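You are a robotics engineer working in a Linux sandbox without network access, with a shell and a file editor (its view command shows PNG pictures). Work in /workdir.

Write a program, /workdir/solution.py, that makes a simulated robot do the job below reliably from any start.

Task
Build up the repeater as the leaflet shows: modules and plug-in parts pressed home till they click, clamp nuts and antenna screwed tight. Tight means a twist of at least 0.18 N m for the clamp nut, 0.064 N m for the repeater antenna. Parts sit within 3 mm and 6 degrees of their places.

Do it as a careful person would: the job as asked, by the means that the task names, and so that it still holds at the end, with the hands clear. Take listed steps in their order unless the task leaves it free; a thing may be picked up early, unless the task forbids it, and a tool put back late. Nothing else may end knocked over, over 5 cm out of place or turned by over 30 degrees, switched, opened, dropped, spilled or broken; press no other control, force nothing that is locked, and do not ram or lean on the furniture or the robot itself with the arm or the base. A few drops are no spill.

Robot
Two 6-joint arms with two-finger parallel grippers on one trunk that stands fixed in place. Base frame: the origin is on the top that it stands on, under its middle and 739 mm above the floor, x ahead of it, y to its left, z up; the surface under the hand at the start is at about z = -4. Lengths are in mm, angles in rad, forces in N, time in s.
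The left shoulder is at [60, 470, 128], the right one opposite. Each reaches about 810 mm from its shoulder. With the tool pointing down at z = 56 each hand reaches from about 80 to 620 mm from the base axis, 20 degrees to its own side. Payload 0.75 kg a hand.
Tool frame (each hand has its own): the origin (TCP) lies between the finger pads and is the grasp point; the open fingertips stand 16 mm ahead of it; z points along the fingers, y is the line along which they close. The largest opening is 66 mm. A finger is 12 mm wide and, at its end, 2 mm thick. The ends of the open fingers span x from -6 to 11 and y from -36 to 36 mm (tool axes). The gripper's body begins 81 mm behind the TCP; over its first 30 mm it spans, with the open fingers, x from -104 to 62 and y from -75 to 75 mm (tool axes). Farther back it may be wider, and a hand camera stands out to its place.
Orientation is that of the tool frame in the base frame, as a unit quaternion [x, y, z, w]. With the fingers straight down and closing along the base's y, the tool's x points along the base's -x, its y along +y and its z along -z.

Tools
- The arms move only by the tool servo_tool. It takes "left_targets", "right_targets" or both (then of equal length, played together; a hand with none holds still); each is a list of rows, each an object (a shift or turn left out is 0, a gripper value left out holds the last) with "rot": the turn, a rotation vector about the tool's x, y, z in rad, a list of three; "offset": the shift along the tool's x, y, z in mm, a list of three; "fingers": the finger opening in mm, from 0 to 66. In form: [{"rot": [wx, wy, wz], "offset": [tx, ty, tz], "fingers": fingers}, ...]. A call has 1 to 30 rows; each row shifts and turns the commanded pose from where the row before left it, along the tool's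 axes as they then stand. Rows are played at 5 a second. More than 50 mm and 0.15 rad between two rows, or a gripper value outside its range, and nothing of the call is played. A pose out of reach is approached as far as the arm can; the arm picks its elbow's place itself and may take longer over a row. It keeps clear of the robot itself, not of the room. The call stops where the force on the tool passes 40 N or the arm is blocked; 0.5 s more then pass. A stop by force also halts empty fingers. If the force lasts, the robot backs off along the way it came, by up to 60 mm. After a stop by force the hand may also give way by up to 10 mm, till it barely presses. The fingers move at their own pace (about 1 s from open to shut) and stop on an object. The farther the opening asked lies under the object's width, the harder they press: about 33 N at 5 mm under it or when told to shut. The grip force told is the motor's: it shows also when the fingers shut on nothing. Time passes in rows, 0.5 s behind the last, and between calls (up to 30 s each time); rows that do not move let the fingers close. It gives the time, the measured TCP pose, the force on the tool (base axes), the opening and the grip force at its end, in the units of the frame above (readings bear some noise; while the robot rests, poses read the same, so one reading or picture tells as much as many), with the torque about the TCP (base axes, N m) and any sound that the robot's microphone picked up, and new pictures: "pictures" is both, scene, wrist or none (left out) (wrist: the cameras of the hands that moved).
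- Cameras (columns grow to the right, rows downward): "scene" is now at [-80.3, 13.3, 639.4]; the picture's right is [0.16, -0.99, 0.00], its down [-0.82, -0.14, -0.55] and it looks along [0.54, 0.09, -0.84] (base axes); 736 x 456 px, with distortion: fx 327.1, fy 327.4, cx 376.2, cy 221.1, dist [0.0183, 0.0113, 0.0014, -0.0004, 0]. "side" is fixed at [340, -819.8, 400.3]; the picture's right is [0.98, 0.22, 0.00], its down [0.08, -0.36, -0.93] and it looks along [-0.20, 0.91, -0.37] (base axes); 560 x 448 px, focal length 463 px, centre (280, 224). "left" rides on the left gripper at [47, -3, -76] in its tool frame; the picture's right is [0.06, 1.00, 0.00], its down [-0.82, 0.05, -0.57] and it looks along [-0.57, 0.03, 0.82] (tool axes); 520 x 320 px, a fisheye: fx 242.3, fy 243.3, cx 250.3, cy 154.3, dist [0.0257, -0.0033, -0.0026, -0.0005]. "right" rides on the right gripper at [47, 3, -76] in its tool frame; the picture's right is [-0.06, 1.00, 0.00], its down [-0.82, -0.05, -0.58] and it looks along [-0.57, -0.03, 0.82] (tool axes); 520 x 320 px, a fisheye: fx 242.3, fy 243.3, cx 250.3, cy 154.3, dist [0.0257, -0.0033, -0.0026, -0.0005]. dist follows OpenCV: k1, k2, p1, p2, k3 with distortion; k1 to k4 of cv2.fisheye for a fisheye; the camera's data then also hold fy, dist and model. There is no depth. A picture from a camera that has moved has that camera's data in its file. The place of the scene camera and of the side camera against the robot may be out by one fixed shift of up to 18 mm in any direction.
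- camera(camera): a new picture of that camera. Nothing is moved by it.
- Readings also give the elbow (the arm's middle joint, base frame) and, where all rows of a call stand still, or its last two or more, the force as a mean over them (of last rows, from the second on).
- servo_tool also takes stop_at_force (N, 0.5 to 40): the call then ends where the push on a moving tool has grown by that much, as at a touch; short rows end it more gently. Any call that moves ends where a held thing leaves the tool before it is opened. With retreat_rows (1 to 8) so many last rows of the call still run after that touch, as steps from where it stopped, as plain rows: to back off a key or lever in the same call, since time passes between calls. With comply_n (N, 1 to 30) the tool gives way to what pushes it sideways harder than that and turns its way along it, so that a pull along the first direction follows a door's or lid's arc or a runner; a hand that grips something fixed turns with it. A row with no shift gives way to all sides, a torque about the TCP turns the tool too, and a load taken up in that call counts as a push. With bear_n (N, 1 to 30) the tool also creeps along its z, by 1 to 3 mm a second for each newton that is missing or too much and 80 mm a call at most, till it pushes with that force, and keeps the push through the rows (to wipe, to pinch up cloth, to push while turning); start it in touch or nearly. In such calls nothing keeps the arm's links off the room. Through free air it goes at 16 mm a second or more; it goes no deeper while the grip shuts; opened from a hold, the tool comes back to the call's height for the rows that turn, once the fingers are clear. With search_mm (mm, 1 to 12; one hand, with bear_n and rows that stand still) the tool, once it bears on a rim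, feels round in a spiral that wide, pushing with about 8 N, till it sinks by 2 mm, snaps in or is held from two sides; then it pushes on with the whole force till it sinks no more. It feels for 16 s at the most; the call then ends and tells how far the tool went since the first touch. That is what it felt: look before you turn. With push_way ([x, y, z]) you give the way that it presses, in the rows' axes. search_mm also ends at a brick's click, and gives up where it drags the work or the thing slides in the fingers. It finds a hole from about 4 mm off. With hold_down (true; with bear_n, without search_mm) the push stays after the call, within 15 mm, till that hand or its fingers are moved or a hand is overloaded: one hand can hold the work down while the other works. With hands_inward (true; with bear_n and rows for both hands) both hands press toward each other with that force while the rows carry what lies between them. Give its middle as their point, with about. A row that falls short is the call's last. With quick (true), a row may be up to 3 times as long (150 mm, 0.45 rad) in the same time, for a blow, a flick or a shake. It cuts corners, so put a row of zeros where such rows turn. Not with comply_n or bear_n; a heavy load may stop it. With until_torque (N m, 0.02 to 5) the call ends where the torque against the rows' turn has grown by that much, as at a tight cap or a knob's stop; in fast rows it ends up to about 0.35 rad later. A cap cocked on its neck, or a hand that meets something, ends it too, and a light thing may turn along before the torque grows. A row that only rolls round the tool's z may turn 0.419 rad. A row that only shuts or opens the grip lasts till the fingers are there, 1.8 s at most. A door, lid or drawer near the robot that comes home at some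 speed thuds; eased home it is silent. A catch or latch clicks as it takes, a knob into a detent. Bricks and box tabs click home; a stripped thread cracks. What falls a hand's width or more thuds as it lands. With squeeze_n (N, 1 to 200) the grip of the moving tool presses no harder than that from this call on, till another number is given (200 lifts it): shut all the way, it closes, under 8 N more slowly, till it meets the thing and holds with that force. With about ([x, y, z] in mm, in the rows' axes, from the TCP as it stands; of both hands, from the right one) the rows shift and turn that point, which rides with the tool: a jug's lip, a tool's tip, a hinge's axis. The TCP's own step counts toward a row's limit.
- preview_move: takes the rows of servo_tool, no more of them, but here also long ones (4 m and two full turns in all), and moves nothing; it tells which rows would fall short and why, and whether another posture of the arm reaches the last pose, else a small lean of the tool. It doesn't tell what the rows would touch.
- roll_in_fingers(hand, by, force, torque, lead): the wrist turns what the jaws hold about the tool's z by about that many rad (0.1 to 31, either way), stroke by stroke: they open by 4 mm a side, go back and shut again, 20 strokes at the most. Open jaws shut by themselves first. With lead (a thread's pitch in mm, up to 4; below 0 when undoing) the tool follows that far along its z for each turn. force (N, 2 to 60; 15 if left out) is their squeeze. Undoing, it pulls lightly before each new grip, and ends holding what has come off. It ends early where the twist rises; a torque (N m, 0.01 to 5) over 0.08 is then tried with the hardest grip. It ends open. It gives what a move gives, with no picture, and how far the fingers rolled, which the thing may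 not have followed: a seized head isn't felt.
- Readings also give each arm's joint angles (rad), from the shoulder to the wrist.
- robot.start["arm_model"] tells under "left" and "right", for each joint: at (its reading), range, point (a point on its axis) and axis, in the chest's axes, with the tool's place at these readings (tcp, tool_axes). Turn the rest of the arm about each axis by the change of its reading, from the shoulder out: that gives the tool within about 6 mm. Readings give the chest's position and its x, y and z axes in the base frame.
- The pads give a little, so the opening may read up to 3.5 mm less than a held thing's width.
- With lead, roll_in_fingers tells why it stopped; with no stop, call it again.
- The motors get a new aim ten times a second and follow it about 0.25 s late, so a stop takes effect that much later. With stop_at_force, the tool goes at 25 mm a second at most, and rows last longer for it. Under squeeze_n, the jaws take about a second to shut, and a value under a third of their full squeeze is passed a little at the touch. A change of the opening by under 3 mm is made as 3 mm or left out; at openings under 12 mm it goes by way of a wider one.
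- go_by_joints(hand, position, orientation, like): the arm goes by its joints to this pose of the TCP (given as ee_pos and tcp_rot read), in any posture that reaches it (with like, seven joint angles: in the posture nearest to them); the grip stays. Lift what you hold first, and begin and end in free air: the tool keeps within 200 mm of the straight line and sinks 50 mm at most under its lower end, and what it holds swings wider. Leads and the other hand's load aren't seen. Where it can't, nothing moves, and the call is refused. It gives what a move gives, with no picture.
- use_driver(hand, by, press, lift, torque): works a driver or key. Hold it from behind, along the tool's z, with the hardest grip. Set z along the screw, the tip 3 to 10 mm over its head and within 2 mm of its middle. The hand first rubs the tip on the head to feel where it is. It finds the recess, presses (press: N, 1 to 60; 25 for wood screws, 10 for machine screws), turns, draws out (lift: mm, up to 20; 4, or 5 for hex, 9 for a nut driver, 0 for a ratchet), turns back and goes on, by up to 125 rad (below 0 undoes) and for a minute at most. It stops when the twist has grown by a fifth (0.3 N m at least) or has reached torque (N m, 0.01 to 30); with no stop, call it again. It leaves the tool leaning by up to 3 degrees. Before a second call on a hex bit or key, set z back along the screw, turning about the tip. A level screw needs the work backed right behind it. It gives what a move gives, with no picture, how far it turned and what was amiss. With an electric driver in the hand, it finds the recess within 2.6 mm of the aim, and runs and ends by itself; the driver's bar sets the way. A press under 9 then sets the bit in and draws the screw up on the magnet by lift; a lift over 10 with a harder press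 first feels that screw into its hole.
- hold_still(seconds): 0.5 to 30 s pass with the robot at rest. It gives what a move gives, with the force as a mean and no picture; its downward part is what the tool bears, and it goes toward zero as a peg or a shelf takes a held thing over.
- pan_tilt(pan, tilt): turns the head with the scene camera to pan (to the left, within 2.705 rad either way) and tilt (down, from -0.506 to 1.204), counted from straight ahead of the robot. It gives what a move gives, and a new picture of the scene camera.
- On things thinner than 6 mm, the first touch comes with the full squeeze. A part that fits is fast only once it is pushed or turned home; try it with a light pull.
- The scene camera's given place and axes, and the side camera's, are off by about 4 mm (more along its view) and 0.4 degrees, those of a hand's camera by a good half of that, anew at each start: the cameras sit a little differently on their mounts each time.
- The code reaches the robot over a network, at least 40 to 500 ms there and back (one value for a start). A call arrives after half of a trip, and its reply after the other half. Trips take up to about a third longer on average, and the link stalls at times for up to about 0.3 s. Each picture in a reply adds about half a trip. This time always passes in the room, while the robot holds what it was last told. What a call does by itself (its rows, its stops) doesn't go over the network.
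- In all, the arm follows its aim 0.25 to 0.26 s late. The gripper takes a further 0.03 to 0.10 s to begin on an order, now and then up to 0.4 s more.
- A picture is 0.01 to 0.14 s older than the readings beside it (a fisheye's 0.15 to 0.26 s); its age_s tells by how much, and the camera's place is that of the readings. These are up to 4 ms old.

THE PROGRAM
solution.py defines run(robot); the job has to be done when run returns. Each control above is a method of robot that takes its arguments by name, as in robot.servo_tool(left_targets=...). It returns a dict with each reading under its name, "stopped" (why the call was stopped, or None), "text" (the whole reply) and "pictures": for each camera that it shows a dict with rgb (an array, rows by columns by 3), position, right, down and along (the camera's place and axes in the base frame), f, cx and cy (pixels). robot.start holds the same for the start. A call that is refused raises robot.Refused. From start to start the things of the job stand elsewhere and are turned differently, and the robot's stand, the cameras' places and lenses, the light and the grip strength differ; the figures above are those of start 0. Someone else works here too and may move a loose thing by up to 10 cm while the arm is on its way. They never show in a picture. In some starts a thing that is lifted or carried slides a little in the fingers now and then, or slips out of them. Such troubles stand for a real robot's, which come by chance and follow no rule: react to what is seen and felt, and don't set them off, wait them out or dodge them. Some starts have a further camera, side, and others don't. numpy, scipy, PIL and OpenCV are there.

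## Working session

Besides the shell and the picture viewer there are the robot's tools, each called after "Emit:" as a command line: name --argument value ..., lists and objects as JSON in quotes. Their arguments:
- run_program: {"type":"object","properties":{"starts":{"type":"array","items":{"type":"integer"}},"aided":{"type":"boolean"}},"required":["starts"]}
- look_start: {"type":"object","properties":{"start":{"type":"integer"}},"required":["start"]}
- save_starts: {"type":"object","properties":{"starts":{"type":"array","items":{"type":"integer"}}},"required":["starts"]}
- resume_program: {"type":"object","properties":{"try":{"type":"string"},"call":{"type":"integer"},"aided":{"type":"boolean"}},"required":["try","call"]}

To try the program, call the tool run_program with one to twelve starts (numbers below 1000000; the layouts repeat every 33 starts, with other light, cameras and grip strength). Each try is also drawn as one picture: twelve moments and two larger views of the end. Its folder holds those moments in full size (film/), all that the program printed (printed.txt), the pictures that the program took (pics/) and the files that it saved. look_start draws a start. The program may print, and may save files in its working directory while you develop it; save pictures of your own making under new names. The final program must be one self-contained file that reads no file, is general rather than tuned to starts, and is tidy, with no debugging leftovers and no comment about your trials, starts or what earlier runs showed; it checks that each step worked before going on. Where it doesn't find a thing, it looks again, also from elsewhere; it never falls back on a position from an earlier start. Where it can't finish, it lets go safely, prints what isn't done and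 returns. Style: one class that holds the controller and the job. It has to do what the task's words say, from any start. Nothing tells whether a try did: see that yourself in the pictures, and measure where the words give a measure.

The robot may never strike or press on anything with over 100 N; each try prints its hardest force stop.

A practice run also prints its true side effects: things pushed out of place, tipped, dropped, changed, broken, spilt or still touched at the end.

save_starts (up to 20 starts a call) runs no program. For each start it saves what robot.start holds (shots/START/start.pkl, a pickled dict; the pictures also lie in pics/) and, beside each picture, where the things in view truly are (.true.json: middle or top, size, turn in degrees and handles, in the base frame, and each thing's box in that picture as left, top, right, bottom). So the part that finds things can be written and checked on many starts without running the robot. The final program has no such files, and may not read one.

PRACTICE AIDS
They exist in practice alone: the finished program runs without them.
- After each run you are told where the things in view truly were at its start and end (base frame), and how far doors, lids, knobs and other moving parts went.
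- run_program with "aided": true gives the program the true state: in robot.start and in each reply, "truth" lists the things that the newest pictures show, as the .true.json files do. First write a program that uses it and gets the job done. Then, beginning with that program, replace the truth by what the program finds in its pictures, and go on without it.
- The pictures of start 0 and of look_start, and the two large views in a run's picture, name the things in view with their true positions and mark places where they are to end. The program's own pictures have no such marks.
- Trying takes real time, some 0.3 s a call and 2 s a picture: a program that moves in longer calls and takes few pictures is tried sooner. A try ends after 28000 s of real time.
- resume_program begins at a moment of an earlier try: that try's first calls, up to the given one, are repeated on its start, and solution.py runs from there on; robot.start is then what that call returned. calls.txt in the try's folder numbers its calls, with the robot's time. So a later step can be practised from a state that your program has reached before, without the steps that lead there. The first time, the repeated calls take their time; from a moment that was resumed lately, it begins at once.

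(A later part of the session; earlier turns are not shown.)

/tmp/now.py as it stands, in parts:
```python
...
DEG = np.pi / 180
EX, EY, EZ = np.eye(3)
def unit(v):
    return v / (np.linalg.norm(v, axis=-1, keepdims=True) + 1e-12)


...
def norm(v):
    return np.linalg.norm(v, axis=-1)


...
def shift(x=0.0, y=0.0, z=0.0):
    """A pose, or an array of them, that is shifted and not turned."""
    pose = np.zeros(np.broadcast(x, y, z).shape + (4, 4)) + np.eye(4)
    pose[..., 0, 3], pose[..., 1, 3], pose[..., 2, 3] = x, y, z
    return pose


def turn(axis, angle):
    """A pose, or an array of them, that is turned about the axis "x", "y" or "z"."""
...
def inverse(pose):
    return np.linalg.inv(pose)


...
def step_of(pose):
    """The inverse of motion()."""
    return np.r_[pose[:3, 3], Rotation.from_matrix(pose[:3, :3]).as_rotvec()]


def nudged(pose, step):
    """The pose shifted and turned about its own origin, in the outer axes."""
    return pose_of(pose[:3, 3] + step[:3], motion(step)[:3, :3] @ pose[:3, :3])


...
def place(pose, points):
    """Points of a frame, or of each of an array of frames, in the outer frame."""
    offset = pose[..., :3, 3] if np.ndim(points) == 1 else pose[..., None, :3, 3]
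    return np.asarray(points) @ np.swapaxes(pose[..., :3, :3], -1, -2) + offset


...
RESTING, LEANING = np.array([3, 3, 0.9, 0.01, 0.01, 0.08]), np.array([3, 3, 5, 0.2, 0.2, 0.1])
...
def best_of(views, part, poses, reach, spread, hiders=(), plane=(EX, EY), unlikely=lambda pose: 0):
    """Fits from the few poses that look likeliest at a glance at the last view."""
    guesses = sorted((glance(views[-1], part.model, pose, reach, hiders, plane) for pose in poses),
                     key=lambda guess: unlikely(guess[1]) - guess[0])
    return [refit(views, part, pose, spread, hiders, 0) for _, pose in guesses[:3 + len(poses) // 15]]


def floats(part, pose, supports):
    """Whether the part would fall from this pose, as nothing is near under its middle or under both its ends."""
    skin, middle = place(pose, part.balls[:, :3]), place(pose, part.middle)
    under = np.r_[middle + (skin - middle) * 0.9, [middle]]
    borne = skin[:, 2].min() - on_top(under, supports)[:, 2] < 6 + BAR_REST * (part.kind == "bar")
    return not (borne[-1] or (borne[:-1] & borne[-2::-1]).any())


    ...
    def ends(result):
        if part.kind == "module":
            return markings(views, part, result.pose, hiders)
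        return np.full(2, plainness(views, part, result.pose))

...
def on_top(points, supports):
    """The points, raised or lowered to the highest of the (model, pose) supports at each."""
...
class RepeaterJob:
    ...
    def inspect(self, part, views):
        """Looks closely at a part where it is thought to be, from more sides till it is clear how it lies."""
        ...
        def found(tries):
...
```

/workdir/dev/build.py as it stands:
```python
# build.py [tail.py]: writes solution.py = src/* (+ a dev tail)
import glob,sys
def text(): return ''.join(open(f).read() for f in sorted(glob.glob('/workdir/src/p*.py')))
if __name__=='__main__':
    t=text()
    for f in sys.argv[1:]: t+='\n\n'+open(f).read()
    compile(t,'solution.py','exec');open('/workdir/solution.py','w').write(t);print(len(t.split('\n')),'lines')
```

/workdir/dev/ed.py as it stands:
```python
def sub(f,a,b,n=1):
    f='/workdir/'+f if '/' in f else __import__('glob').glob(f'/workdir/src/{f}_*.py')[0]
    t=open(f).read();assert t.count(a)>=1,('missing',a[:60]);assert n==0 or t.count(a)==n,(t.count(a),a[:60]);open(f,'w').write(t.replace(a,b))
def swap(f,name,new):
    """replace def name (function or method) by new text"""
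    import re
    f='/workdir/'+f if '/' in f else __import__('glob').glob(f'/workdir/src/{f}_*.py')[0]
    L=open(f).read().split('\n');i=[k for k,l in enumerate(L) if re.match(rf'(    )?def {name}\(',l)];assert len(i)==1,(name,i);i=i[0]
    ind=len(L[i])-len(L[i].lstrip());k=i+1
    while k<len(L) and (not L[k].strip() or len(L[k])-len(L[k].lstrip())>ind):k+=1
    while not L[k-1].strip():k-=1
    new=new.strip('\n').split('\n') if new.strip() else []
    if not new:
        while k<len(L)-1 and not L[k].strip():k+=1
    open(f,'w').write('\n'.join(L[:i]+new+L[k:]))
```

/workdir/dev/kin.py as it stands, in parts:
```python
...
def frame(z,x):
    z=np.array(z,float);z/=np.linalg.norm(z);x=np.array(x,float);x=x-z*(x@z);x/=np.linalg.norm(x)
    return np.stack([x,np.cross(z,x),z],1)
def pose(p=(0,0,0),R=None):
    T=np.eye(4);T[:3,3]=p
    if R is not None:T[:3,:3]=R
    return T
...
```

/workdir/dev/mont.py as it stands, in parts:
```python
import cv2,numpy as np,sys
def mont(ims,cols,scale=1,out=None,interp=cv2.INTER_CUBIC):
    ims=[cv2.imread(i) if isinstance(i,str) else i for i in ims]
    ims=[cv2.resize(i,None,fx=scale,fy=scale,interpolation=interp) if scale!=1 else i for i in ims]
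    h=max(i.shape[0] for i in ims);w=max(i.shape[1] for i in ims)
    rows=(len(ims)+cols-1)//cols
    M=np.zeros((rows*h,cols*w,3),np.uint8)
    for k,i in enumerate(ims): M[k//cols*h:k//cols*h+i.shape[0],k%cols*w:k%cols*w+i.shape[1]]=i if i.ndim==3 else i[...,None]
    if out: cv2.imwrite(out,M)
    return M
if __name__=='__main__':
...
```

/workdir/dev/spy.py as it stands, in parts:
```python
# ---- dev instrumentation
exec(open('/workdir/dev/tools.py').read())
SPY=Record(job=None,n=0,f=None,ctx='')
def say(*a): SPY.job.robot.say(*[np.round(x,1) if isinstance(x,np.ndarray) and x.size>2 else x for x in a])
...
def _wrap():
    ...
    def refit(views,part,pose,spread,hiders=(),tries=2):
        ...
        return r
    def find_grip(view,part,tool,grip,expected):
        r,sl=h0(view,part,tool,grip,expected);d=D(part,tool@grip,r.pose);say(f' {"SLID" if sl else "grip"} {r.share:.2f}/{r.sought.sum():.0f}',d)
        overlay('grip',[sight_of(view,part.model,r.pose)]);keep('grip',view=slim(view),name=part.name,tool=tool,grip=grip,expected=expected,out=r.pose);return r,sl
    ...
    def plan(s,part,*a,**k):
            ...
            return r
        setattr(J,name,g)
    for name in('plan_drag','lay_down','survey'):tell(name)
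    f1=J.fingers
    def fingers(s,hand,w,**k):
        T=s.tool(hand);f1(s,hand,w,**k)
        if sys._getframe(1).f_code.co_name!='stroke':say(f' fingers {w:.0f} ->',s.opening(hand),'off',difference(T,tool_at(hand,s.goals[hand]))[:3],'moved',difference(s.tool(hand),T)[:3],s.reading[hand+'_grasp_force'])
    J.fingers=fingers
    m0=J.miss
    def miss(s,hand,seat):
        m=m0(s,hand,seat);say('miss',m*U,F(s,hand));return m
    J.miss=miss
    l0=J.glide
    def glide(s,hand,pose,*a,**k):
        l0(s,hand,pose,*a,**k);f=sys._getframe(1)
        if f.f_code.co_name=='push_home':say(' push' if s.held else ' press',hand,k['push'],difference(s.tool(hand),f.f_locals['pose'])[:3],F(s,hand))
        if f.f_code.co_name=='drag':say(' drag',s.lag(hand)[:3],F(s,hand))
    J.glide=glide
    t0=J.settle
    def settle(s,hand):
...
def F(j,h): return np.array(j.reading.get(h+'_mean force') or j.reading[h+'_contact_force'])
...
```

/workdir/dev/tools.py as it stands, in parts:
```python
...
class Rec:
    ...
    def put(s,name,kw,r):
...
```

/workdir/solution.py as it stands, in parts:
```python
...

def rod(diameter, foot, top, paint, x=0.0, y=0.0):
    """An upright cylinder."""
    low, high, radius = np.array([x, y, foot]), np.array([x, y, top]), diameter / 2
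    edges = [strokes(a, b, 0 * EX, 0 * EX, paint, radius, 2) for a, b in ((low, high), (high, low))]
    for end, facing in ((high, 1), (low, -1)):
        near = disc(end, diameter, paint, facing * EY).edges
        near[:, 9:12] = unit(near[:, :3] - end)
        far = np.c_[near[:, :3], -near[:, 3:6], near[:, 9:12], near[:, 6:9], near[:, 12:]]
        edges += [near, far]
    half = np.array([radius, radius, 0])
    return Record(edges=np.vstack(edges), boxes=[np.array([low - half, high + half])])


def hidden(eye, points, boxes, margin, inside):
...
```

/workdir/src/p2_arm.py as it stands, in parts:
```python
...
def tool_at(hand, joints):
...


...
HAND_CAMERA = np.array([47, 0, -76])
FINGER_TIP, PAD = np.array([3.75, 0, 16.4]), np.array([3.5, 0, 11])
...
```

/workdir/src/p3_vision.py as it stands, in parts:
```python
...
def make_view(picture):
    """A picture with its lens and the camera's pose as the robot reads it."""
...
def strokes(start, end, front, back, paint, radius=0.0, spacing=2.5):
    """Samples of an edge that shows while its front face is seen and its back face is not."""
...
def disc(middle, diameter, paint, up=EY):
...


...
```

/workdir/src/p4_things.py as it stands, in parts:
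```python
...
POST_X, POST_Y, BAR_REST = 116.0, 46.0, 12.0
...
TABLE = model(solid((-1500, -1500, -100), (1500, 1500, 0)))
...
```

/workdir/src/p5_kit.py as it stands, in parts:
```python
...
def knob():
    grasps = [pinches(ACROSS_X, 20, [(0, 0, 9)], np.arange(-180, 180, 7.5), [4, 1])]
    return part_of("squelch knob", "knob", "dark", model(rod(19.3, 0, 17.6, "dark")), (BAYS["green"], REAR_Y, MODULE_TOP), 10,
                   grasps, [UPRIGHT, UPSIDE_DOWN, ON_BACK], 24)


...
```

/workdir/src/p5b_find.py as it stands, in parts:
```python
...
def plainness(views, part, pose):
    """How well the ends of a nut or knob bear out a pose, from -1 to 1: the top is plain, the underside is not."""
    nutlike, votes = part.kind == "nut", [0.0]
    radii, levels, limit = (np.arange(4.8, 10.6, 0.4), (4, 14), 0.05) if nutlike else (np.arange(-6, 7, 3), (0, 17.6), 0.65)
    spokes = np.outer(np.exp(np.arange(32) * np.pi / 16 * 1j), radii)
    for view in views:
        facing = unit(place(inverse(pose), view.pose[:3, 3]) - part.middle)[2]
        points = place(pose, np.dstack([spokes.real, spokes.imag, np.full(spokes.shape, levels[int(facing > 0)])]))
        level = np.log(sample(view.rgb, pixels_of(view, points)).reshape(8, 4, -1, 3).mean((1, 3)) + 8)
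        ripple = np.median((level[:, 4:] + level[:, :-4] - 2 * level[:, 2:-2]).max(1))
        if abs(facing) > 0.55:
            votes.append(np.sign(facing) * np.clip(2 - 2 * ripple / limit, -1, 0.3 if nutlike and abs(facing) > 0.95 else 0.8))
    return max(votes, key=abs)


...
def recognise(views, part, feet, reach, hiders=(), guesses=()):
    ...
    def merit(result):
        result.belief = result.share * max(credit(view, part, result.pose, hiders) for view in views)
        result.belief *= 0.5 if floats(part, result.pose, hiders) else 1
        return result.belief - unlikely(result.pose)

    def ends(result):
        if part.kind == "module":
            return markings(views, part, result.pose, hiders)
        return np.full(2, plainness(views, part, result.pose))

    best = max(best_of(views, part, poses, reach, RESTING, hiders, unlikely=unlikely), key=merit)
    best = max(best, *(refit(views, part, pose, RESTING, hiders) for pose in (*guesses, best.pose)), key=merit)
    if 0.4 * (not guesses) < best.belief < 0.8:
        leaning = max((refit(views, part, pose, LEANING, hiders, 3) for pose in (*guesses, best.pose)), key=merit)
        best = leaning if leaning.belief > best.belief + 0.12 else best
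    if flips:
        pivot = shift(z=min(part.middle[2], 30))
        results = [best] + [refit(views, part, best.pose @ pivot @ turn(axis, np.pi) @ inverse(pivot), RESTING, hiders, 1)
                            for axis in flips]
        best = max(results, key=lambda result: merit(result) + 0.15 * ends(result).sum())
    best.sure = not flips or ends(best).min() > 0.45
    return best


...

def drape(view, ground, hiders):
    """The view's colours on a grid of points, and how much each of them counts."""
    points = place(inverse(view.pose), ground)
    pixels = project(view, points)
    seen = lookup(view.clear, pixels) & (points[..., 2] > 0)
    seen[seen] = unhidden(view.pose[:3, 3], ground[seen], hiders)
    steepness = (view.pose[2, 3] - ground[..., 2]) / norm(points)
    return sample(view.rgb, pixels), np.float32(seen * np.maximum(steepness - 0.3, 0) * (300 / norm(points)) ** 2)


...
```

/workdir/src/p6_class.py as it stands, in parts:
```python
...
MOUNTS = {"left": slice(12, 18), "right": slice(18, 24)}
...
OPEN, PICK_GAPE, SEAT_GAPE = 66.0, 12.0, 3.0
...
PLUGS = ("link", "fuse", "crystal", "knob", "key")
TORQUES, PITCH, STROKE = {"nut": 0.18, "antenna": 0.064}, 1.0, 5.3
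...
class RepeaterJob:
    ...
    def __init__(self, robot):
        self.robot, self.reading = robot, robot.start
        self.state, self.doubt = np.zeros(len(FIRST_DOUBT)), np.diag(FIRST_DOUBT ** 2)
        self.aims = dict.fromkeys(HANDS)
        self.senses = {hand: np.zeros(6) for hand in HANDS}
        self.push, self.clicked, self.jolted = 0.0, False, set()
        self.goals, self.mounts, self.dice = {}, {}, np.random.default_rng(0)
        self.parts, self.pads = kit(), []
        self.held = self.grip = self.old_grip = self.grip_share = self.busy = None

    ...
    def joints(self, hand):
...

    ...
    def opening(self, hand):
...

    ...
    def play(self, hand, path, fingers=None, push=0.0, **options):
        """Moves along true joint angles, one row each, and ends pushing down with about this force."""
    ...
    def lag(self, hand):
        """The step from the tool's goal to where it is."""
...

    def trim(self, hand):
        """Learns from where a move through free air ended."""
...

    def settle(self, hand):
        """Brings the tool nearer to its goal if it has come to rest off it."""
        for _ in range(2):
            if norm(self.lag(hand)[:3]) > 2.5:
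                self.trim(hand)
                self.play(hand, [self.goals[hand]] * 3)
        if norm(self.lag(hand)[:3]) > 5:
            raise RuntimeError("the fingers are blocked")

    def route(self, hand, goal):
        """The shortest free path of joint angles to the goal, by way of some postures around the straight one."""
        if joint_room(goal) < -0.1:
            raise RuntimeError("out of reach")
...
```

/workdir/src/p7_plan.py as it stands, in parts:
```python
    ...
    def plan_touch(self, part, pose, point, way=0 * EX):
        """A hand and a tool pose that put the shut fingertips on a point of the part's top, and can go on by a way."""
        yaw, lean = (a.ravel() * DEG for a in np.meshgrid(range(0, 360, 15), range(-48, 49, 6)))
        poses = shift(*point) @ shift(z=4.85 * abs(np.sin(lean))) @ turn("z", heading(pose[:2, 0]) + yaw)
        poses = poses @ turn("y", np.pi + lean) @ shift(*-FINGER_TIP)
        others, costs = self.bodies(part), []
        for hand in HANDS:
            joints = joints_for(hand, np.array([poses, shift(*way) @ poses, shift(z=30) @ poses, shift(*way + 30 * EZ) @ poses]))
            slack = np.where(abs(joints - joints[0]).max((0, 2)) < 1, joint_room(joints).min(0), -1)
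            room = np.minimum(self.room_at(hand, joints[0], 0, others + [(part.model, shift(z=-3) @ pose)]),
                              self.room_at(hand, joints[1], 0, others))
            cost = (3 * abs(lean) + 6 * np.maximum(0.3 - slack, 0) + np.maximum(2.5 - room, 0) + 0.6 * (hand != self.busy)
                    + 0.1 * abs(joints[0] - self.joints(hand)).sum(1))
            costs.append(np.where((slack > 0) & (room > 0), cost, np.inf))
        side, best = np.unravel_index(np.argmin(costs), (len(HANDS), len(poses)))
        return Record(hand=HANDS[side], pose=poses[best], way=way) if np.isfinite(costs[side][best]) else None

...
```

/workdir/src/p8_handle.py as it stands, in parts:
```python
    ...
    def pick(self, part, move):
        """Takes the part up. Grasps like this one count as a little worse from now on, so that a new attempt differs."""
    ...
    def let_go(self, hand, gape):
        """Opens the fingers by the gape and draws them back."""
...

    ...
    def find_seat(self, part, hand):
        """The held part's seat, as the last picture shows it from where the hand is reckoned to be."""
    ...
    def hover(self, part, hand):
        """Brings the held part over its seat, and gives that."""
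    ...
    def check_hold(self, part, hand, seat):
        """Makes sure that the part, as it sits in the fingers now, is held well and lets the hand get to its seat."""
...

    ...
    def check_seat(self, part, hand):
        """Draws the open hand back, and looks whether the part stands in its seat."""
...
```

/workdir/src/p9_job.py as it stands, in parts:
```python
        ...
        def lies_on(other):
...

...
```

```bash
cd /workdir && cat src/p8_handle* src/p9_job*
```

```text
    # ------------------------------------------------------------ handling

    def check_grip(self, hand):
        """Finds in the last picture how the held part sits in the fingers."""
        part, tool = self.held, self.tool(hand)
        view = make_view(self.reading["pictures"][hand])
        view.pose, view.leniency = tool @ nudged(self.mounts[hand], self.state[MOUNTS[hand]]), 0.5
        result, slid = find_grip(view, part, tool, self.old_grip, self.grip_share)
        if result.share < 0.4 or self.opening(hand) < 3:
            raise RuntimeError("it is not seen in the fingers")
        part.pose, self.grip, self.grip_share = result.pose, inverse(tool) @ result.pose, result.share
        if slid:
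            self.old_grip = self.grip

    def pick(self, part, move):
        """Takes the part up. Grasps like this one count as a little worse from now on, so that a new attempt differs."""
        hand, grasps = move.hand, part.grasps
        alike = (grasps.poses[:, :3, 2] @ (part.twins @ move.grasp)[:, :3, 2].T).max(1) > 0.96
        grasps.costs = grasps.costs + 0.6 * (alike & (grasps.widths == move.width))
        self.travel(hand, joints_for(hand, part.pose @ move.grasp @ shift(z=-STANDOFF)), fingers=OPEN, pictures="wrist")
        view = self.last_view(hand)
        view.leniency = 0.4
        result = refit([view], part, part.pose, RESTING * 1.5, self.hiders(part))
        if result.found[0] < 0.5 * result.sought[0] - 3:
            raise RuntimeError("it is not where it was")
        if result.share > 0.5 and result.sought[0] > 10:
            part.pose = result.pose
        goal = part.pose @ move.grasp
        self.glide(hand, goal @ shift(z=-STANDOFF + 8), 3, fingers=min(move.width + PICK_GAPE, OPEN))
        self.trim(hand)
        self.glide(hand, goal, 6, 2)
        self.settle(hand)
        self.fingers(hand, 0)
        if abs(self.opening(hand) - move.width + 1) > 4:
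            raise RuntimeError("the fingers did not close on it")
        self.held, self.grip, self.grip_share = part, inverse(self.tool(hand)) @ part.pose, 0.72
        self.grip[1, 3] -= place(self.grip, move.grasp[:3, 3])[1]
        self.grip = self.old_grip = self.grip @ inverse(move.twin)
        self.glide(hand, shift(z=part.lift) @ goal, 8, 2, pictures="wrist")
        self.check_grip(hand)

    def let_go(self, hand, gape):
        """Opens the fingers by the gape and draws them back."""
        self.relax(hand, 1.0)
        part, self.held = self.held, None
        part.pose = self.tool(hand) @ self.grip
        self.fingers(hand, min(self.opening(hand) + gape + 1, OPEN))

    def put(self, part, hand, pose):
        self.travel(hand, joints_for(hand, shift(z=25) @ pose @ inverse(self.grip)), pictures="wrist")
        self.check_grip(hand)
        goal = pose @ inverse(self.grip)
        self.glide(hand, shift(z=7) @ goal, 6)
        self.trim(hand)
        self.glide(hand, shift(z=-1.5) @ goal, 3)
        self.let_go(hand, PICK_GAPE)
        part.pose = pose
        self.glide(hand, goal @ shift(z=-STANDOFF), 8)

    def lay_down(self, part, hand):
        """Sets the held part on the table, as low as its grip allows."""
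        rests = turn("y", np.pi + np.arange(-75, 76, 3) * DEG) @ self.grip
        rests[:, :3, 3] -= place(rests, part.middle)
        rests[:, 2, 3] -= place(rests, part.balls[:, :3])[..., 2].min(1)
        stops = self.stops_for(part, rests)
        joints = joints_for(hand, np.array([stops, shift(z=40) @ stops, stops @ inverse(self.grip) @ shift(z=-STANDOFF) @ self.grip])
                            @ inverse(self.grip))
        cost = (20 * place(stops, part.middle)[:, 2] / part.size.max() + 0.01 * rows_for(joints[0] - self.joints(hand))
                + 20 * np.maximum(0.2 - joint_room(joints).min(0), 0))
        order, bodies = np.argsort(cost), self.bodies(part)
        order = order[joint_room(joints[:, order]).min(0) > -0.05]
        for batch in np.array_split(order, len(order) // 100 + 1):
            good = batch[self.room_at(hand, joints[0, batch], min(self.opening(hand) + PICK_GAPE, OPEN), bodies) > -0.5]
            if len(good):
                return self.put(part, hand, stops[good[0]])
        raise RuntimeError("there is no room to set it down")

    def drag(self, part):
        """Drags a part that can't be gripped into the open, with the shut fingertips on its top."""
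        touch = self.plan_drag(part)
        hand, end, push = touch.hand, shift(*touch.way) @ touch.pose, 15 if part.size.max() > 100 else 6
        self.travel(hand, joints_for(hand, shift(z=30) @ touch.pose), fingers=0)
        self.glide(hand, shift(z=3) @ touch.pose, 3)
        self.glide(hand, touch.pose, 2, 3, push=push)
        self.glide(hand, end, 4, 2, push=push)
        part.pose = shift(*(touch.way + self.lag(hand)[:3])[:2]) @ part.pose
        self.glide(hand, shift(z=30) @ end, 8)

    def find_seat(self, part, hand):
        """The held part's seat, as the last picture shows it from where the hand is reckoned to be."""
        view = self.last_view(hand)
        self.register(view)
        seat = self.camera_of(view, self.state) @ inverse(view.pose) @ self.chassis() @ part.seat
        self.check_grip(hand)
        hosts = [host for host in self.parts[:4] if host.seated and part.kind in PLUGS
                 and abs(host.seat[0, 3] - part.seat[0, 3]) < 30]
        if hosts:
            spread = [0.8, 0.8, 0.4, 0.003, 0.003, 0.006]
            found = [refit([view], host, seat @ inverse(part.seat) @ host.seat, spread, self.hiders(host)).pose
                     @ inverse(host.seat) @ part.seat for host in hosts]
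            seat = nudged(seat, np.mean([difference(pose, seat) for pose in found], 0))
        return seat

    def miss(self, hand, seat):
        """Where the held part is, from its seat."""
        return step_of(inverse(seat) @ self.tool(hand) @ self.grip)

    def hover(self, part, hand):
        """Brings the held part over its seat, and gives that."""
        seat = self.chassis() @ part.seat
        self.travel(hand, joints_for(hand, shift(z=part.lift) @ seat @ inverse(self.grip)), pictures="wrist")
        seat = self.find_seat(part, hand)
        self.glide(hand, shift(z=part.depth + 11) @ seat @ inverse(self.grip), 8, 2, pictures="wrist")
        self.trim(hand)
        return self.find_seat(part, hand)

    def check_hold(self, part, hand, seat):
        """Makes sure that the part, as it sits in the fingers now, is held well and lets the hand get to its seat."""
        tool = seat @ shift(z=part.proud) @ inverse(self.grip)
        room = clearance(balls_at(tool, np.r_[HAND_BALLS, finger_balls(self.opening(hand))]), self.bodies())
        pad = np.r_[place(inverse(self.grip), FINGER_TIP - 2 * EZ), 0]
        if room < -2.5 or joint_room(joints_for(hand, tool)) < -0.05 or clearance(pad[None], [(part.model, np.eye(4))]) > 0:
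            raise RuntimeError("it has slid too far in the fingers")

    def insert(self, part, hand):
        """Lowers the held part into its seat. Where it lands on the rim, the next likeliest place is tried."""
        seat, rim, dip = self.hover(part, hand), part.depth, 2 if part.kind in TORQUES else 6
        offsets = np.stack(np.mgrid[-7:7.1:0.25, -7:7.1:0.25], -1)
        chances = (3 + norm(offsets) ** 2 / 2 + 1.2 * (offsets @ self.grip[1, :2]) ** 2) ** -2
        for _ in range(14):
            self.check_hold(part, hand, seat)
            aim = offsets.reshape(-1, 2)[ndimage.gaussian_filter(chances, 3).argmax()]
            self.glide(hand, seat @ shift(*aim, rim + 4) @ inverse(self.grip), 2)
            self.glide(hand, seat @ shift(*aim, rim - dip + 3) @ inverse(self.grip), 1.2)
            self.glide(hand, seat @ shift(*aim, rim - dip) @ inverse(self.grip), 1, 2,
                       push=7 if part.kind in PLUGS else 1, pictures="wrist")
            seat = self.find_seat(part, hand)
            miss = self.miss(hand, seat)
            height = miss[2] + abs(miss[[4, 3]]) @ part.size[:2] / 2
            if part.kind in TORQUES:
                entered = norm(miss[:2]) < 1.5
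            else:
                entered = height < max(rim - 3.2, part.proud + 2.3) and norm(miss[:2]) < 5
            if entered or self.clicked:
                break
            rim = np.clip(height, rim, part.depth + (0 if part.kind == "module" else 3))
            chances *= 1 - 0.85 * np.exp(-(norm(offsets - miss[:2]) / 1.1) ** 4)
            chances *= 1 - 0.3 * np.exp(-norm(offsets - aim) ** 2)
            self.relax(hand)
            self.glide(hand, shift(z=8) @ self.tool(hand), 3)
        else:
            raise RuntimeError("it does not go in")
        if part.kind in PLUGS:
            self.push_home(hand, shift(z=-miss[2]) @ self.tool(hand), 13, 28)
        else:
            self.glide(hand, seat @ shift(*miss[:2], part.proud) @ inverse(self.grip), 1.5, 2,
                       push=6 if part.kind == "module" else 2)
            if self.lag(hand)[2] > 7:
                raise RuntimeError("it does not go in")
        self.let_go(hand, SEAT_GAPE + 1)
        self.check_seat(part, hand)

    def push_home(self, hand, pose, push, most):
        """Pushes down toward a tool pose, harder whenever it stalls, till there is a click; gives the height left."""
        height = (self.tool(hand) - pose)[2, 3]
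        while not self.clicked and height > -4 and push < 50 and norm(self.reading[f"{hand}_contact_force"]) < most:
            self.glide(hand, shift(z=max(height - 2, 0)) @ pose, 2, 3, push=push)
            height, before = (self.tool(hand) - pose)[2, 3], height
            push += 5 if before - height < 1.5 else 2
        return height

    def check_seat(self, part, hand):
        """Draws the open hand back, and looks whether the part stands in its seat."""
        self.glide(hand, leaned(hand, self.tool(hand) @ shift(z=-STANDOFF)), 6, 2, pictures="wrist")
        view = self.last_view(hand)
        view.leniency = 0.5
        self.register(view)
        sway = 1.5 + part.tilt * 6
        result = refit([view], part, part.pose, np.array([sway, sway, 3, part.tilt / 2, part.tilt / 2, 0.02]), self.hiders(part), 3)
        part.pose = result.pose
        if not self.clicked and not (result.share > 0.45 and self.in_seat(part)):
            raise RuntimeError("it does not stand in its seat")

    def in_seat(self, part):
        """Whether the part stands in its seat, if not yet home."""
        pose = max(inverse(self.chassis() @ part.seat) @ part.pose @ part.twins, key=lambda pose: pose[0, 0])
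        foot, turned = place(pose, (part.top - part.size[2]) * EZ), step_of(pose)[3:]
        return norm(foot[:2]) < 4.5 and -5 < pose[2, 3] < part.proud + 5 and norm(turned[:2]) < part.tilt and abs(turned[2]) < 0.25

    def press(self, part):
        """Presses a part that stands in its seat home with the shut fingertips."""
        seat = self.chassis() @ part.seat
        touch = self.plan_touch(part, seat, place(seat, min(part.top, 60) * EZ))
        if touch is None:
            raise RuntimeError("no hand can press it")
        self.travel(touch.hand, joints_for(touch.hand, shift(z=30) @ touch.pose), fingers=0)
        self.glide(touch.hand, shift(z=part.proud + 1) @ touch.pose, 3)
        height = self.push_home(touch.hand, touch.pose, 6, 32)
        self.glide(touch.hand, shift(z=30) @ touch.pose, 8)
        if not self.clicked and not -4 < height < 1:
            raise RuntimeError("it does not click")

    def roll(self, hand, angle, **options):
        """Turns the tool about its own axis."""
        count = int(abs(angle) / 0.41) + 1
        self.aims[hand], self.goals[hand] = self.aims[hand] @ turn("z", angle), self.goals[hand] + (0, 0, 0, 0, 0, angle)
        self.command("servo_tool", **{f"{hand}_targets": [{"rot": [0, 0, angle / count]}] * count}, **options)

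    def stroke(self, part, hand, pose, angle, push=0.0, **options):
        """Grips a part at a tool pose, turns it and goes back open; gives whether its twist ended the turn."""
        start = joints_for(hand, leaned(hand, pose))
        self.relax(hand, goal=start)
        self.fingers(hand, 0)
        if abs(self.opening(hand) - part.grasps.widths[0]) > 3:
            raise RuntimeError("the fingers did not close on it")
        if push:
            self.relax(hand, push, self.goals[hand])
        self.roll(hand, angle, **options)
        stop = self.reading["stopped"]
        if push and not stop:
            self.relax(hand, goal=self.goals[hand])
        self.fingers(hand, part.size[0] + PICK_GAPE)
        if stop and "torque" not in stop:
            raise RuntimeError(stop)
        if stop:
            self.take_aim(hand)
        self.roll(hand, start[5] - self.goals[hand][5])
        return bool(stop)

    def screw(self, part):
        """Runs a part down its thread and tightens it."""
        hold = shift(z=max(part.top - 24, 3.5) + FINGER_TIP[2]) @ turn("y", np.pi)
        seat, torque = self.chassis() @ part.seat, TORQUES[part.kind]
        hand = min(HANDS, key=lambda hand: norm(seat[:3, 3] - SHOULDERS[hand]))
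        seat = seat @ turn("z", joints_for(hand, seat @ hold)[5] + STROKE / 2)
        part.pose = seat @ shift(z=np.clip((part.pose - seat)[2, 3], 0, part.proud))
        above = leaned(hand, part.pose @ hold @ shift(z=-STANDOFF))
        self.travel(hand, joints_for(hand, above), fingers=part.size[0] + PICK_GAPE)
        self.glide(hand, leaned(hand, part.pose @ hold), 6)
        for count in range(14):
            grasp = part.pose @ hold @ shift(-part.size[0] / 10)
            if (self.stroke(part, hand, part.pose @ hold, STROKE, 3.0 * (count == 0), until_torque=0.6 * torque)
                    and any(self.stroke(part, hand, grasp, 1.0, until_torque=1.05 * torque) for _ in range(4))):
                break
            part.pose[2, 3] = max(part.pose[2, 3] - PITCH * STROKE / (2 * np.pi), seat[2, 3])
        else:
            raise RuntimeError("it does not get tight")
        # A stop turns the hand back a little, so the last strokes go on till the pads slip.
        for _ in range(3):
            self.stroke(part, hand, grasp, 0.6)
        self.check_seat(part, hand)
        if (part.pose - seat)[2, 3] > 4:
            raise RuntimeError("it is tight before it is down")


    # ------------------------------------------------------------ the whole job

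    def back_off(self):
        """After a mishap: frees the busy hand, and sets down what it holds."""
        hand, part = self.busy, self.held
        if hand is None:
            return
        self.relax(hand)
        if part and self.opening(hand) < 3:
            part.pose, self.held = self.tool(hand) @ self.grip, None
            middle = place(part.pose, part.middle)
            part.pose[:3, 3] += on_top(middle[None], self.supports())[0] + 10 * EZ - middle
        elif part and self.clicked:
            self.let_go(hand, 0)
        close = self.room_at(hand, self.joints(hand), self.opening(hand), self.bodies()) < 10
        if self.held:
            if close:
                self.glide(hand, leaned(hand, shift(z=part.lift - 10) @ self.tool(hand)), 6)
            self.lay_down(part, hand)
        elif close:
            self.fingers(hand, min(self.opening(hand) + 4, OPEN))
            self.glide(hand, leaned(hand, self.tool(hand) @ shift(z=-STANDOFF)), 6)

    def uncover(self, part):
        """Sets loose parts that lie on this one aside; gives whether there were any."""
        middle, moved = place(part.pose, part.middle), False

        def lies_on(other):
            return (other is not part and other.pose is not None and not other.seated
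                    and place(other.pose, other.middle)[2] > middle[2] + 2 and floats(other, shift(z=3) @ other.pose, self.supports())
                    and clearance(balls_at(other.pose, other.balls), [(part.model, part.pose)]) < 6)

        for other in filter(lies_on, self.parts):
            move = self.plan(other, aside=True) if self.inspect(other, []) and lies_on(other) else None
            if move:
                self.pick(other, move)
                self.put(other, move.hand, move.stop)
                moved = True
        return moved

    def fetch(self, part):
        """Takes the part up so that it can be seated, if need be by way of the table; gives the hand."""
        for _ in range(7):
            move = self.plan(part)
            if move is None:
                self.drag(part)
                self.locate(part)
                continue
            self.pick(part, move)
            if move.stop is None:
                return move.hand
            self.put(part, move.hand, move.stop)
        raise RuntimeError("no grasp leads to its place")

    def fit_part(self, part):
        """One attempt to take a part from wherever it is to its seat and to make it fast."""
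        if part.pose is not None:
            self.uncover(part)
        self.locate(part)
        if self.uncover(part):
            self.locate(part)
        if not self.in_seat(part):
            self.insert(part, self.fetch(part))
        if part.kind in TORQUES:
            self.screw(part)
        elif part.kind != "bar" and not self.clicked:
            self.press(part)

    def install(self, part):
        """Fits a part, trying again after mishaps; gives the last trouble if it is not done."""
        self.clicked, trouble = False, None
        for _ in range(ATTEMPTS):
            try:
                if trouble:
                    self.back_off()
                if not self.clicked:
                    self.fit_part(part)
                part.pose, part.seated = self.chassis() @ part.seat, True
                return None
            except (RuntimeError, self.robot.Refused) as error:
                trouble = str(error)
                self.mishap(part, trouble)
        return trouble

    def mishap(self, part, trouble):
        print(f"{part.name}: {trouble}")
```

```bash
cd /workdir && cp -r src src_bak_ctx7 && cat > /tmp/e1.py <<'EOF'
import sys;sys.path.insert(0,'/workdir/dev')
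from ed import *
swap('p3','rod','''
def rod(diameter, foot, top, paint, x=0.0, y=0.0):
    """An upright cylinder."""
    low, high, radius = np.array([x, y, foot]), np.array([x, y, top]), diameter / 2
    edges = [strokes(a, b, 0 * EX, 0 * EX, paint, radius, 2) for a, b in ((low, high), (high, low))]
    for end, facing in ((high, 1), (low, -1)):
        near = disc(end, diameter, paint, facing * EY).edges
        near[:, 9:12] = unit(near[:, :3] - end)
        far = np.c_[near[:, :3], -near[:, 3:6], near[:, 9:12], near[:, 6:9], near[:, 12:]]
        edges += [near, far]
    half = np.array([radius, radius, 0])
    return Record(edges=np.vstack(edges), boxes=[np.array([low - half, high + half])])
''')
sub('p5','rod(19.3, 0, 17.6, "dark")','rod(19.1, 0, 17, "dark")')
sub('p5b','(0, 17.6), 0.65)','(0, 17), 0.65)')
# recognise
swap('p5b','floats','''
def unsound(part, pose, supports):
    """Whether the part can't rest so: it reaches into the table, or nothing is near under its middle or both its ends."""
    skin, middle = place(pose, part.balls[:, :3]), place(pose, part.middle)
    under, lowest = np.r_[middle + (skin - middle) * 0.9, [middle]], skin[:, 2].min()
    borne = lowest - on_top(under, supports)[:, 2] < 6 + BAR_REST * (part.kind == "bar")
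    sunk = any(shape is TABLE and lowest < frame[2, 3] - 3 for shape, frame in supports)
    return sunk or not (borne[-1] or (borne[:-1] & borne[-2::-1]).any())


def propped(part, pose):
    """Poses in which the part leans on something with one of its four sides."""
    pivot = shift(*part.middle)
    poses = np.array([pose @ pivot @ turn("xyz"[axis], angle) @ inverse(pivot)
                      for axis in np.argsort(abs(pose[2, :3]))[:2] for angle in (-0.55, 0.55)])
    levels = place(np.r_[[pose], poses], part.balls[:, :3])[..., 2].min(1)
    return shift(z=0.8 * (levels[0] - levels[1:])) @ poses
''')
sub('p5b','floats(part, result.pose, hiders)','unsound(part, result.pose, hiders)')
sub('p7','floats(','unsound(')
sub('p5b','return result.belief - unlikely(result.pose)','return result.belief * result.sought.sum() / (result.sought.sum() + 4) - unlikely(result.pose)')
sub('p5b','''        leaning = max((refit(views, part, pose, LEANING, hiders, 3) for pose in (*guesses, best.pose)), key=merit)
''','''        poses = [*guesses, best.pose, *(propped(part, best.pose) if guesses else ())]
        leaning = max((refit(views, part, pose, LEANING, hiders, 3) for pose in poses), key=merit)
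''')
sub('p5b','best.sure = not flips or ends(best).min() > 0.45','best.sure = (not flips or ends(best).min() > 0.45) and (len(views) > 1 or not unlikely(best.pose))')
swap('p5b','find_grip','''
def find_grip(view, part, tool, grips, expected):
    """How a part sits in the fingers, and whether it has left the grips that it had so far."""
    def merit(result):
        return result.found.sum() / (result.sought.sum() + 8)

    spread = np.kron(np.eye(2), tool[:3, :3]) * [1.5, 0.6, 1.5, 0.012, 0.02, 0.012]
    stays, grip = max(((refit([view], part, tool @ grip, spread), grip) for grip in grips),
                      key=lambda pair: merit(pair[0]) - 0.004 * pair[0].strain ** 2)
    if stays.share > expected - 0.08 and stays.strain < 2.5:
        return stays, False
    x, z, angle = (a.ravel() for a in np.meshgrid(range(-18, 19, 6), range(-12, 25, 6), np.arange(-24, 25, 8) * DEG))
    pivot = tool @ shift(*PAD)
    poses = pivot @ shift(x, 0, z) @ turn("y", angle) @ shift(*-PAD) @ grip
    poses = poses[(abs(place(inverse(poses), pivot[:3, 3]) - part.middle) < part.size / 2 + 7).all(1)]

    def unlikely(pose):
        step = step_of(inverse(pivot) @ pose @ inverse(grip) @ shift(*PAD))
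        return 0.004 * norm(step[:3]) + (1.2 if part.kind == "knob" else 0.4) * norm(step[3:])

    slid = best_of([view], part, poses, 3.5, spread * [2, 1, 2, 1, 2.5, 1], plane=tool[:3, :3:2].T, unlikely=unlikely)
    return max(stays, *slid, key=lambda result: merit(result) - unlikely(result.pose) + 0.03 * (result is stays)), True
''')
sub('p6','self.held = self.grip = self.old_grip = self.grip_share = self.busy = None','''self.held = self.grip = self.busy = None
        self.grips, self.shares = [], []''')
swap('p6','settle','''
    def settle(self, hand):
        """Brings the tool nearer to its goal, from a little above it, if it has come to rest off it."""
        goal = tool_at(hand, self.goals[hand])
        for _ in range(2):
            if 2.5 < norm(self.lag(hand)[:3]) < 10:
                self.glide(hand, shift(z=4 + max(self.lag(hand)[2], 0)) @ goal, 3, 2)
                self.trim(hand)
                self.glide(hand, goal, 3, 2)
        if norm(self.lag(hand)[:3]) > 5:
            raise RuntimeError("the fingers are blocked")
''')
swap('p6','relax','''
    def relax(self, hand, push=0.0, goal=None, **options):
        """Lets the arm rest without strain where it is, or at joint angles nearby."""
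        self.goals[hand], self.senses[hand] = self.joints(hand) if goal is None else goal, np.zeros(6)
        self.play(hand, [self.goals[hand]] * 2, push=push, **options)
''')
sub('p7','range(-48, 49, 6)','range(-60, 61, 6)')
swap('p8','check_grip','''
    def check_grip(self, hand):
        """Finds in the last picture how the held part sits in the fingers. A single unclear picture is passed over."""
        part, tool = self.held, self.tool(hand)
        view = make_view(self.reading["pictures"][hand])
        view.pose, view.leniency = tool @ nudged(self.mounts[hand], self.state[MOUNTS[hand]]), 0.5
        result, slid = find_grip(view, part, tool, self.grips, max(self.shares[-2:]))
        self.shares.append(result.share)
        if max(self.shares[-2:]) < 0.4 or self.opening(hand) < 3:
            raise RuntimeError("it is not seen in the fingers")
        if result.share >= 0.4:
            self.grip = inverse(tool) @ result.pose
            if slid:
                self.grips[1:] = *self.grips[1:][-1:], self.grip
        part.pose = tool @ self.grip
''')
sub('p8','''        self.held, self.grip, self.grip_share = part, inverse(self.tool(hand)) @ part.pose, 0.72
        self.grip[1, 3] -= place(self.grip, move.grasp[:3, 3])[1]
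        self.grip = self.old_grip = self.grip @ inverse(move.twin)
''','''        grip = inverse(self.tool(hand)) @ part.pose
        grip[1, 3] -= place(grip, move.grasp[:3, 3])[1]
        self.held, self.grip = part, grip @ inverse(move.twin)
        self.grips, self.shares = [self.grip], [0.72]
''')
swap('p8','miss','''
    def landing(self, part, hand, rim):
        """By the last picture: the seat, where the held part is from it, how high it stands and whether it is in."""
        seat = self.find_seat(part, hand)
        tool = inverse(seat) @ self.tool(hand)
        miss = step_of(tool @ self.grip)
        height = miss[2] + abs(miss[[4, 3]]) @ part.size[:2] / 2
        if part.kind in TORQUES:
            entered = norm(miss[:2]) < 1.5 and abs(miss[2] - part.proud) < 2.2
        elif part.kind == "knob":
            # Its distance from the camera is unsure, but it can only be over the shaft or on it.
            sight = miss[:3] - place(tool, HAND_CAMERA)
            down, up = (miss[:3] + sight * (level - miss[2]) / sight[2] for level in (part.proud, part.depth))
            entered = miss[2] < 5.5 and norm(down[:2]) < 1.8
            miss, height = down if entered else up, part.depth
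        else:
            entered = height < max(rim - 3.2, part.proud + 2.3) and norm(miss[:2]) < 5
        return Record(seat=seat, miss=miss[:3], height=height, entered=entered)
''')
swap('p8','insert','''
    def insert(self, part, hand):
        """Lowers the held part into its seat. Where it lands on the rim, the next likeliest place is tried."""
        seat, rim, dip = self.hover(part, hand), part.depth, 2 if part.kind in TORQUES else 6
        offsets, bias = np.stack(np.mgrid[-7:7.1:0.25, -7:7.1:0.25], -1), np.zeros(2)
        chances = (3 + norm(offsets) ** 2 / 2 + 1.2 * (offsets @ self.grip[1, :2]) ** 2) ** -2
        for _ in range(14):
            self.check_hold(part, hand, seat)
            aim = offsets.reshape(-1, 2)[ndimage.gaussian_filter(chances, 3).argmax()]
            above, near, down = seat @ shift(*aim - bias, rim + np.array([4, 3 - dip, -dip])) @ inverse(self.grip)
            self.glide(hand, above, 2)
            self.glide(hand, near, 1.2)
            self.glide(hand, down, 1, 2, push=7 if part.kind in PLUGS else 1, pictures="wrist")
            bias += 0.6 * (np.clip(self.lag(hand)[:3] @ seat[:3, :2], -2.5, 2.5) - bias)
            landing = self.landing(part, hand, rim)
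            if landing.entered and part.kind in PLUGS:
                self.push_home(hand, shift(z=-landing.miss[2]) @ self.tool(hand), 13, 26)
                if not self.clicked:
                    self.relax(hand, 6, pictures="wrist")
                    landing = self.landing(part, hand, rim)
            if landing.entered or self.clicked:
                break
            seat, rim = landing.seat, np.clip(landing.height, rim, part.depth + (0 if part.kind == "module" else 3))
            chances *= 1 - 0.85 * np.exp(-(norm(offsets - landing.miss[:2]) / 1.1) ** 4)
            chances *= 1 - 0.3 * np.exp(-norm(offsets - aim) ** 2)
            self.relax(hand)
            self.glide(hand, shift(z=8) @ self.tool(hand), 3)
        else:
            raise RuntimeError("it does not go in")
        if part.kind not in PLUGS:
            self.glide(hand, landing.seat @ shift(*landing.miss[:2], part.proud) @ inverse(self.grip), 1.5, 2,
                       push=6 if part.kind == "module" else 2)
            if self.lag(hand)[2] > 7:
                raise RuntimeError("it does not go in")
        self.let_go(hand, SEAT_GAPE + 1)
        self.check_seat(part, hand)
''')
swap('p8','push_home','''
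    def push_home(self, hand, pose, push, hardest):
        """Pushes down toward a tool pose, harder whenever it stalls, till there is a click; gives the height left."""
        height, limit = (self.tool(hand) - pose)[2, 3], min(hardest, 32)
        while not self.clicked and height > -4 and push < hardest and norm(self.reading[f"{hand}_contact_force"]) < limit:
            self.glide(hand, shift(z=max(height - 2, 0)) @ pose, 2, 3, push=push)
            height, before = (self.tool(hand) - pose)[2, 3], height
            push += 5 if before - height < 1.5 else 2
        return height
''')
sub('p8','self.push_home(touch.hand, touch.pose, 6, 32)','self.push_home(touch.hand, touch.pose, 6, 50)')
swap('p9','uncover','''
    def uncover(self, part):
        """Sets loose parts that lie on this one aside; gives whether there were any."""
        moved = False
        for other in self.parts:
            if not other.seated and lies_on(other, part) and self.inspect(other, []) and lies_on(other, part):
                move = self.plan(other, aside=True)
                if move:
                    self.pick(other, move)
                    self.put(other, move.hand, move.stop)
                    moved = True
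        return moved
''')
sub('p5b','''def drape(view''','''def lies_on(upper, lower):
    """Whether one part lies higher than another and reaches over it."""
    def overlaps(part, other):
        core = place(part.pose, part.middle + 0.75 * (part.balls[:, :3] - part.middle))
        return np.isfinite(on_top(core, [(other.model, other.pose)])[:, 2]).any()

    return (upper.pose is not None and place(upper.pose, upper.middle)[2] > place(lower.pose, lower.middle)[2] + 2
            and (overlaps(upper, lower) or overlaps(lower, upper)))


def drape(view''')
# spy
sub('dev/spy.py','''    def find_grip(view,part,tool,grip,expected):
        r,sl=h0(view,part,tool,grip,expected);''','''    def find_grip(view,part,tool,grips,expected):
        r,sl=h0(view,part,tool,grips,expected);grip=grips[-1];''')
sub('dev/spy.py','''    m0=J.miss
    def miss(s,hand,seat):
        m=m0(s,hand,seat);say('miss',m*U,F(s,hand));return m
    J.miss=miss''','''    m0=J.landing
    def landing(s,part,hand,rim):
        m=m0(s,part,hand,rim);L=sys._getframe(1).f_locals
        say('miss',step_of(inverse(m.seat)@s.tool(hand)@s.grip)*U,F(s,hand),'IN' if m.entered else 'out','aim',L['aim'].round(1),'lag',(s.lag(hand)[:3]@m.seat[:3,:3]),*([m.miss] if part.kind=='knob' else []));return m
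    J.landing=landing''')
EOF
python /tmp/e1.py && cat dev/tools.py dev/harness.py | head -90
```

```text
# dev helpers; needs the names of the solution in the same namespace
import pickle,json,time,sys,os,traceback
sys.path.insert(0,'/workdir/dev')
from mont import mont
np.set_printoptions(precision=2,suppress=True,linewidth=200)
U=np.array([1,1,1,57.3,57.3,57.3])
def loadpic(path):
    d=json.load(open(path.replace('.png','.json'))); d['rgb']=cv2.imread(path)[...,::-1].copy(); return d
def draw(sights,sc=2,crop=None,gamma=.75,text=None):
    v=sights[0].view;im=(255*(np.clip(v.rgb[...,::-1],0,255)/255)**gamma).astype(np.uint8)
    im=cv2.resize(im,None,fx=sc,fy=sc,interpolation=cv2.INTER_CUBIC);allp=[]
    for s in sights:
        l=outline(s)
        if not len(l.pixels):continue
        g,c=find_edges(v,l,np.full(len(l.pixels),2.5));allp.append(l.pixels)
        for p,gg,cc in zip(l.pixels,g,c):
            q=((p+.5)*sc-.5)*4
            cv2.circle(im,(int(q[0]),int(q[1])),4,(0,255,0) if cc>.5 and abs(gg)<1.2 else (0,255,255) if cc>.5 else (0,0,255),-1,cv2.LINE_AA,2)
    if crop:
        c=(allp[0].mean(0)*sc).astype(int) if allp else np.array(im.shape[1::-1])//2
        w,h=(crop,crop) if np.isscalar(crop) else crop
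        x=int(np.clip(c[0]-w//2,0,max(im.shape[1]-w,0)));y=int(np.clip(c[1]-h//2,0,max(im.shape[0]-h,0)));im=im[y:y+h,x:x+w].copy()
    if text: cv2.putText(im,text,(4,14),0,.45,(0,0,0),3);cv2.putText(im,text,(4,14),0,.45,(255,255,255),1)
    return im
def truth(s):
    return json.load(open(f'/workdir/shots/{s}/pics/000_scene.true.json'))['things']
class Rec:
    """logs every call and reply (pictures as png bytes)"""
    def __init__(s,robot):
        s.r=robot;s.start=robot.start;s.Refused=robot.Refused;s.f=open('log.pkl','wb');s.n=0;s.last=robot.start;s.put('start',{},robot.start)
        s.out=open('dbg.txt','w');s.truth=robot.start.get('truth')
    def say(s,*a):
        print(f"#{s.n} {s.last['time_s']:.0f}",*a,file=s.out,flush=True)
    def put(s,name,kw,r):
        r=dict(r);r['pictures']={c:dict(p,rgb=cv2.imencode('.png',np.asarray(p['rgb'],np.uint8))[1]) for c,p in (r.get('pictures') or {}).items()}
        pickle.dump((name,kw,r),s.f);s.f.flush()
    def __getattr__(s,name):
        def f(**kw):
            try:r=getattr(s.r,name)(**kw)
            except s.r.Refused as e:
                s.say('REFUSED',name,e);s.put(name,kw,{'refused':str(e)});raise
            s.n+=1;s.last=r if 'time_s' in r else s.last;s.put(name,kw,r)
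            if r.get('pictures'):s.truth=r.get('truth')
            ex=[l for l in r['text'].split('\n') if l.strip() and not l.startswith(('time_s','left_','right_','chest','head pan','left joints allow','right joints allow','stops so far'))]
            if ex or r['stopped']:s.say(f"   {name}:",str(r['stopped'])[:60],'|',' / '.join(ex)[:500])
            return r
        return f
def readlog(run):
    f=open(f'/workdir/runs/{run}/log.pkl','rb');L=[]
    while True:
        try:n,kw,r=pickle.load(f)
        except EOFError:return L
        L.append((n,kw,r))
def pic(r,c):
    return dict(r['pictures'][c],rgb=cv2.imdecode(r['pictures'][c]['rgb'],1))
def slim(v):
    return dict(vars(v),rgb=cv2.imencode('.png',np.clip(v.rgb+.5,0,255).astype(np.uint8))[1],clear=cv2.imencode('.png',v.clear.astype(np.uint8))[1],slopes={})
def fat(d):
    v=Record(**{'leniency':.5 if d.get('lenient') else .3,**d})
    if v.rgb.ndim<3:v.rgb=cv2.imdecode(v.rgb,1);v.clear=cv2.imdecode(v.clear,0)>0
    v.clear=v.clear.copy();v.rgb=v.rgb.astype(np.float32);v.slopes={};return balanced(v) if vars(v).pop('soft',1) is None else v
def readspy(run):
    f=open(f'/workdir/runs/{run}/spy.pkl','rb');L=[]
    while True:
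        try:L.append(pickle.load(f))
        except EOFError:return L
def restore(j,path):
    d=pickle.load(open('/workdir/runs/'+path,'rb'))
    for p,q,h in zip(j.parts,d.pop('parts'),d.pop('held')):
        vars(p).update(q)
        if h:j.held=p
    vars(j).update(d)
import os,sys
os.environ.setdefault('OPENBLAS_NUM_THREADS','1');sys.path.insert(0,'/workdir/dev')
import build
_f=f'/tmp/built_{os.getpid()%7}.py';open(_f,'w').write(build.text())
exec(compile(build.text(),_f,'exec'))
exec(compile(open('/workdir/dev/tools.py').read(),'/workdir/dev/tools.py','exec'))
```

```bash
cd /workdir && cat runs/0{1,2}*/dbg.txt | grep -o "heard[^/]*" | sed 's/[0-9.]\+/N/g' | sort | uniq -c | sort -rn | head -20; cat runs/0{1,2}*/dbg.txt | grep -E "servo_tool:|go_by" | sed 's/^#[0-9]* [0-9]* *//; s/-\?[0-9.]\+/N/g' | cut -c1-170 | sort | uniq -c | sort -rn | head -24
```

```text
    175 heard: snap
      3 heard: snap 
    175 servo_tool: None | heard: snap
    126 servo_tool: None | stops so far: N, the hardest at N N
     42 servo_tool: stopped in row N (right hand): the torque grew by the amount | stopped in row N (right hand): the torque grew by the amount asked; the commanded pose is now t
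     33 servo_tool: stopped in row N (left hand): the torque grew by the amount  | stopped in row N (left hand): the torque grew by the amount asked; the commanded pose is now th
     19 servo_tool: None | left hand out of reach, approached as far as the arm can: row N (row N: the arm would meet the robot's body; short by N mm and N rad)
     15 servo_tool: stopped in row N (left hand): the torque grew by the amount | stopped in row N (left hand): the torque grew by the amount asked; the commanded pose is now the
      5 servo_tool: stopped in row N (left hand): the held thing left the tool;  | stopped in row N (left hand): the held thing left the tool; the commanded pose is now the measu
      4 servo_tool: stopped in row N (right hand): the torque grew by the amoun | stopped in row N (right hand): the torque grew by the amount asked; the commanded pose is now th
      3 servo_tool: stopped in row N (left hand): the force on the tool passed i | stopped in row N (left hand): the force on the tool passed its limit at N N (the readings are f
      2 servo_tool: stopped in row N (right hand): the force on the tool passed  | stopped in row N (right hand): the force on the tool passed its limit at N N (the readings are 
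      2 servo_tool: stopped in row N (left hand): the held thing left the tool; | stopped in row N (left hand): the held thing left the tool; the commanded pose is now the measur
      2 servo_tool: None | heard: snap / stops so far: N, the hardest at N N
      1 servo_tool: stopped in row N (right hand): the force on the tool passed  | stops so far: N, the hardest at N N / stopped in row N (right hand): the force on the tool pass
      1 servo_tool: stopped in row N (left hand): the force on the tool passed i | heard: snap / stopped in row N (left hand): the force on the tool passed its limit at N N (the 
```

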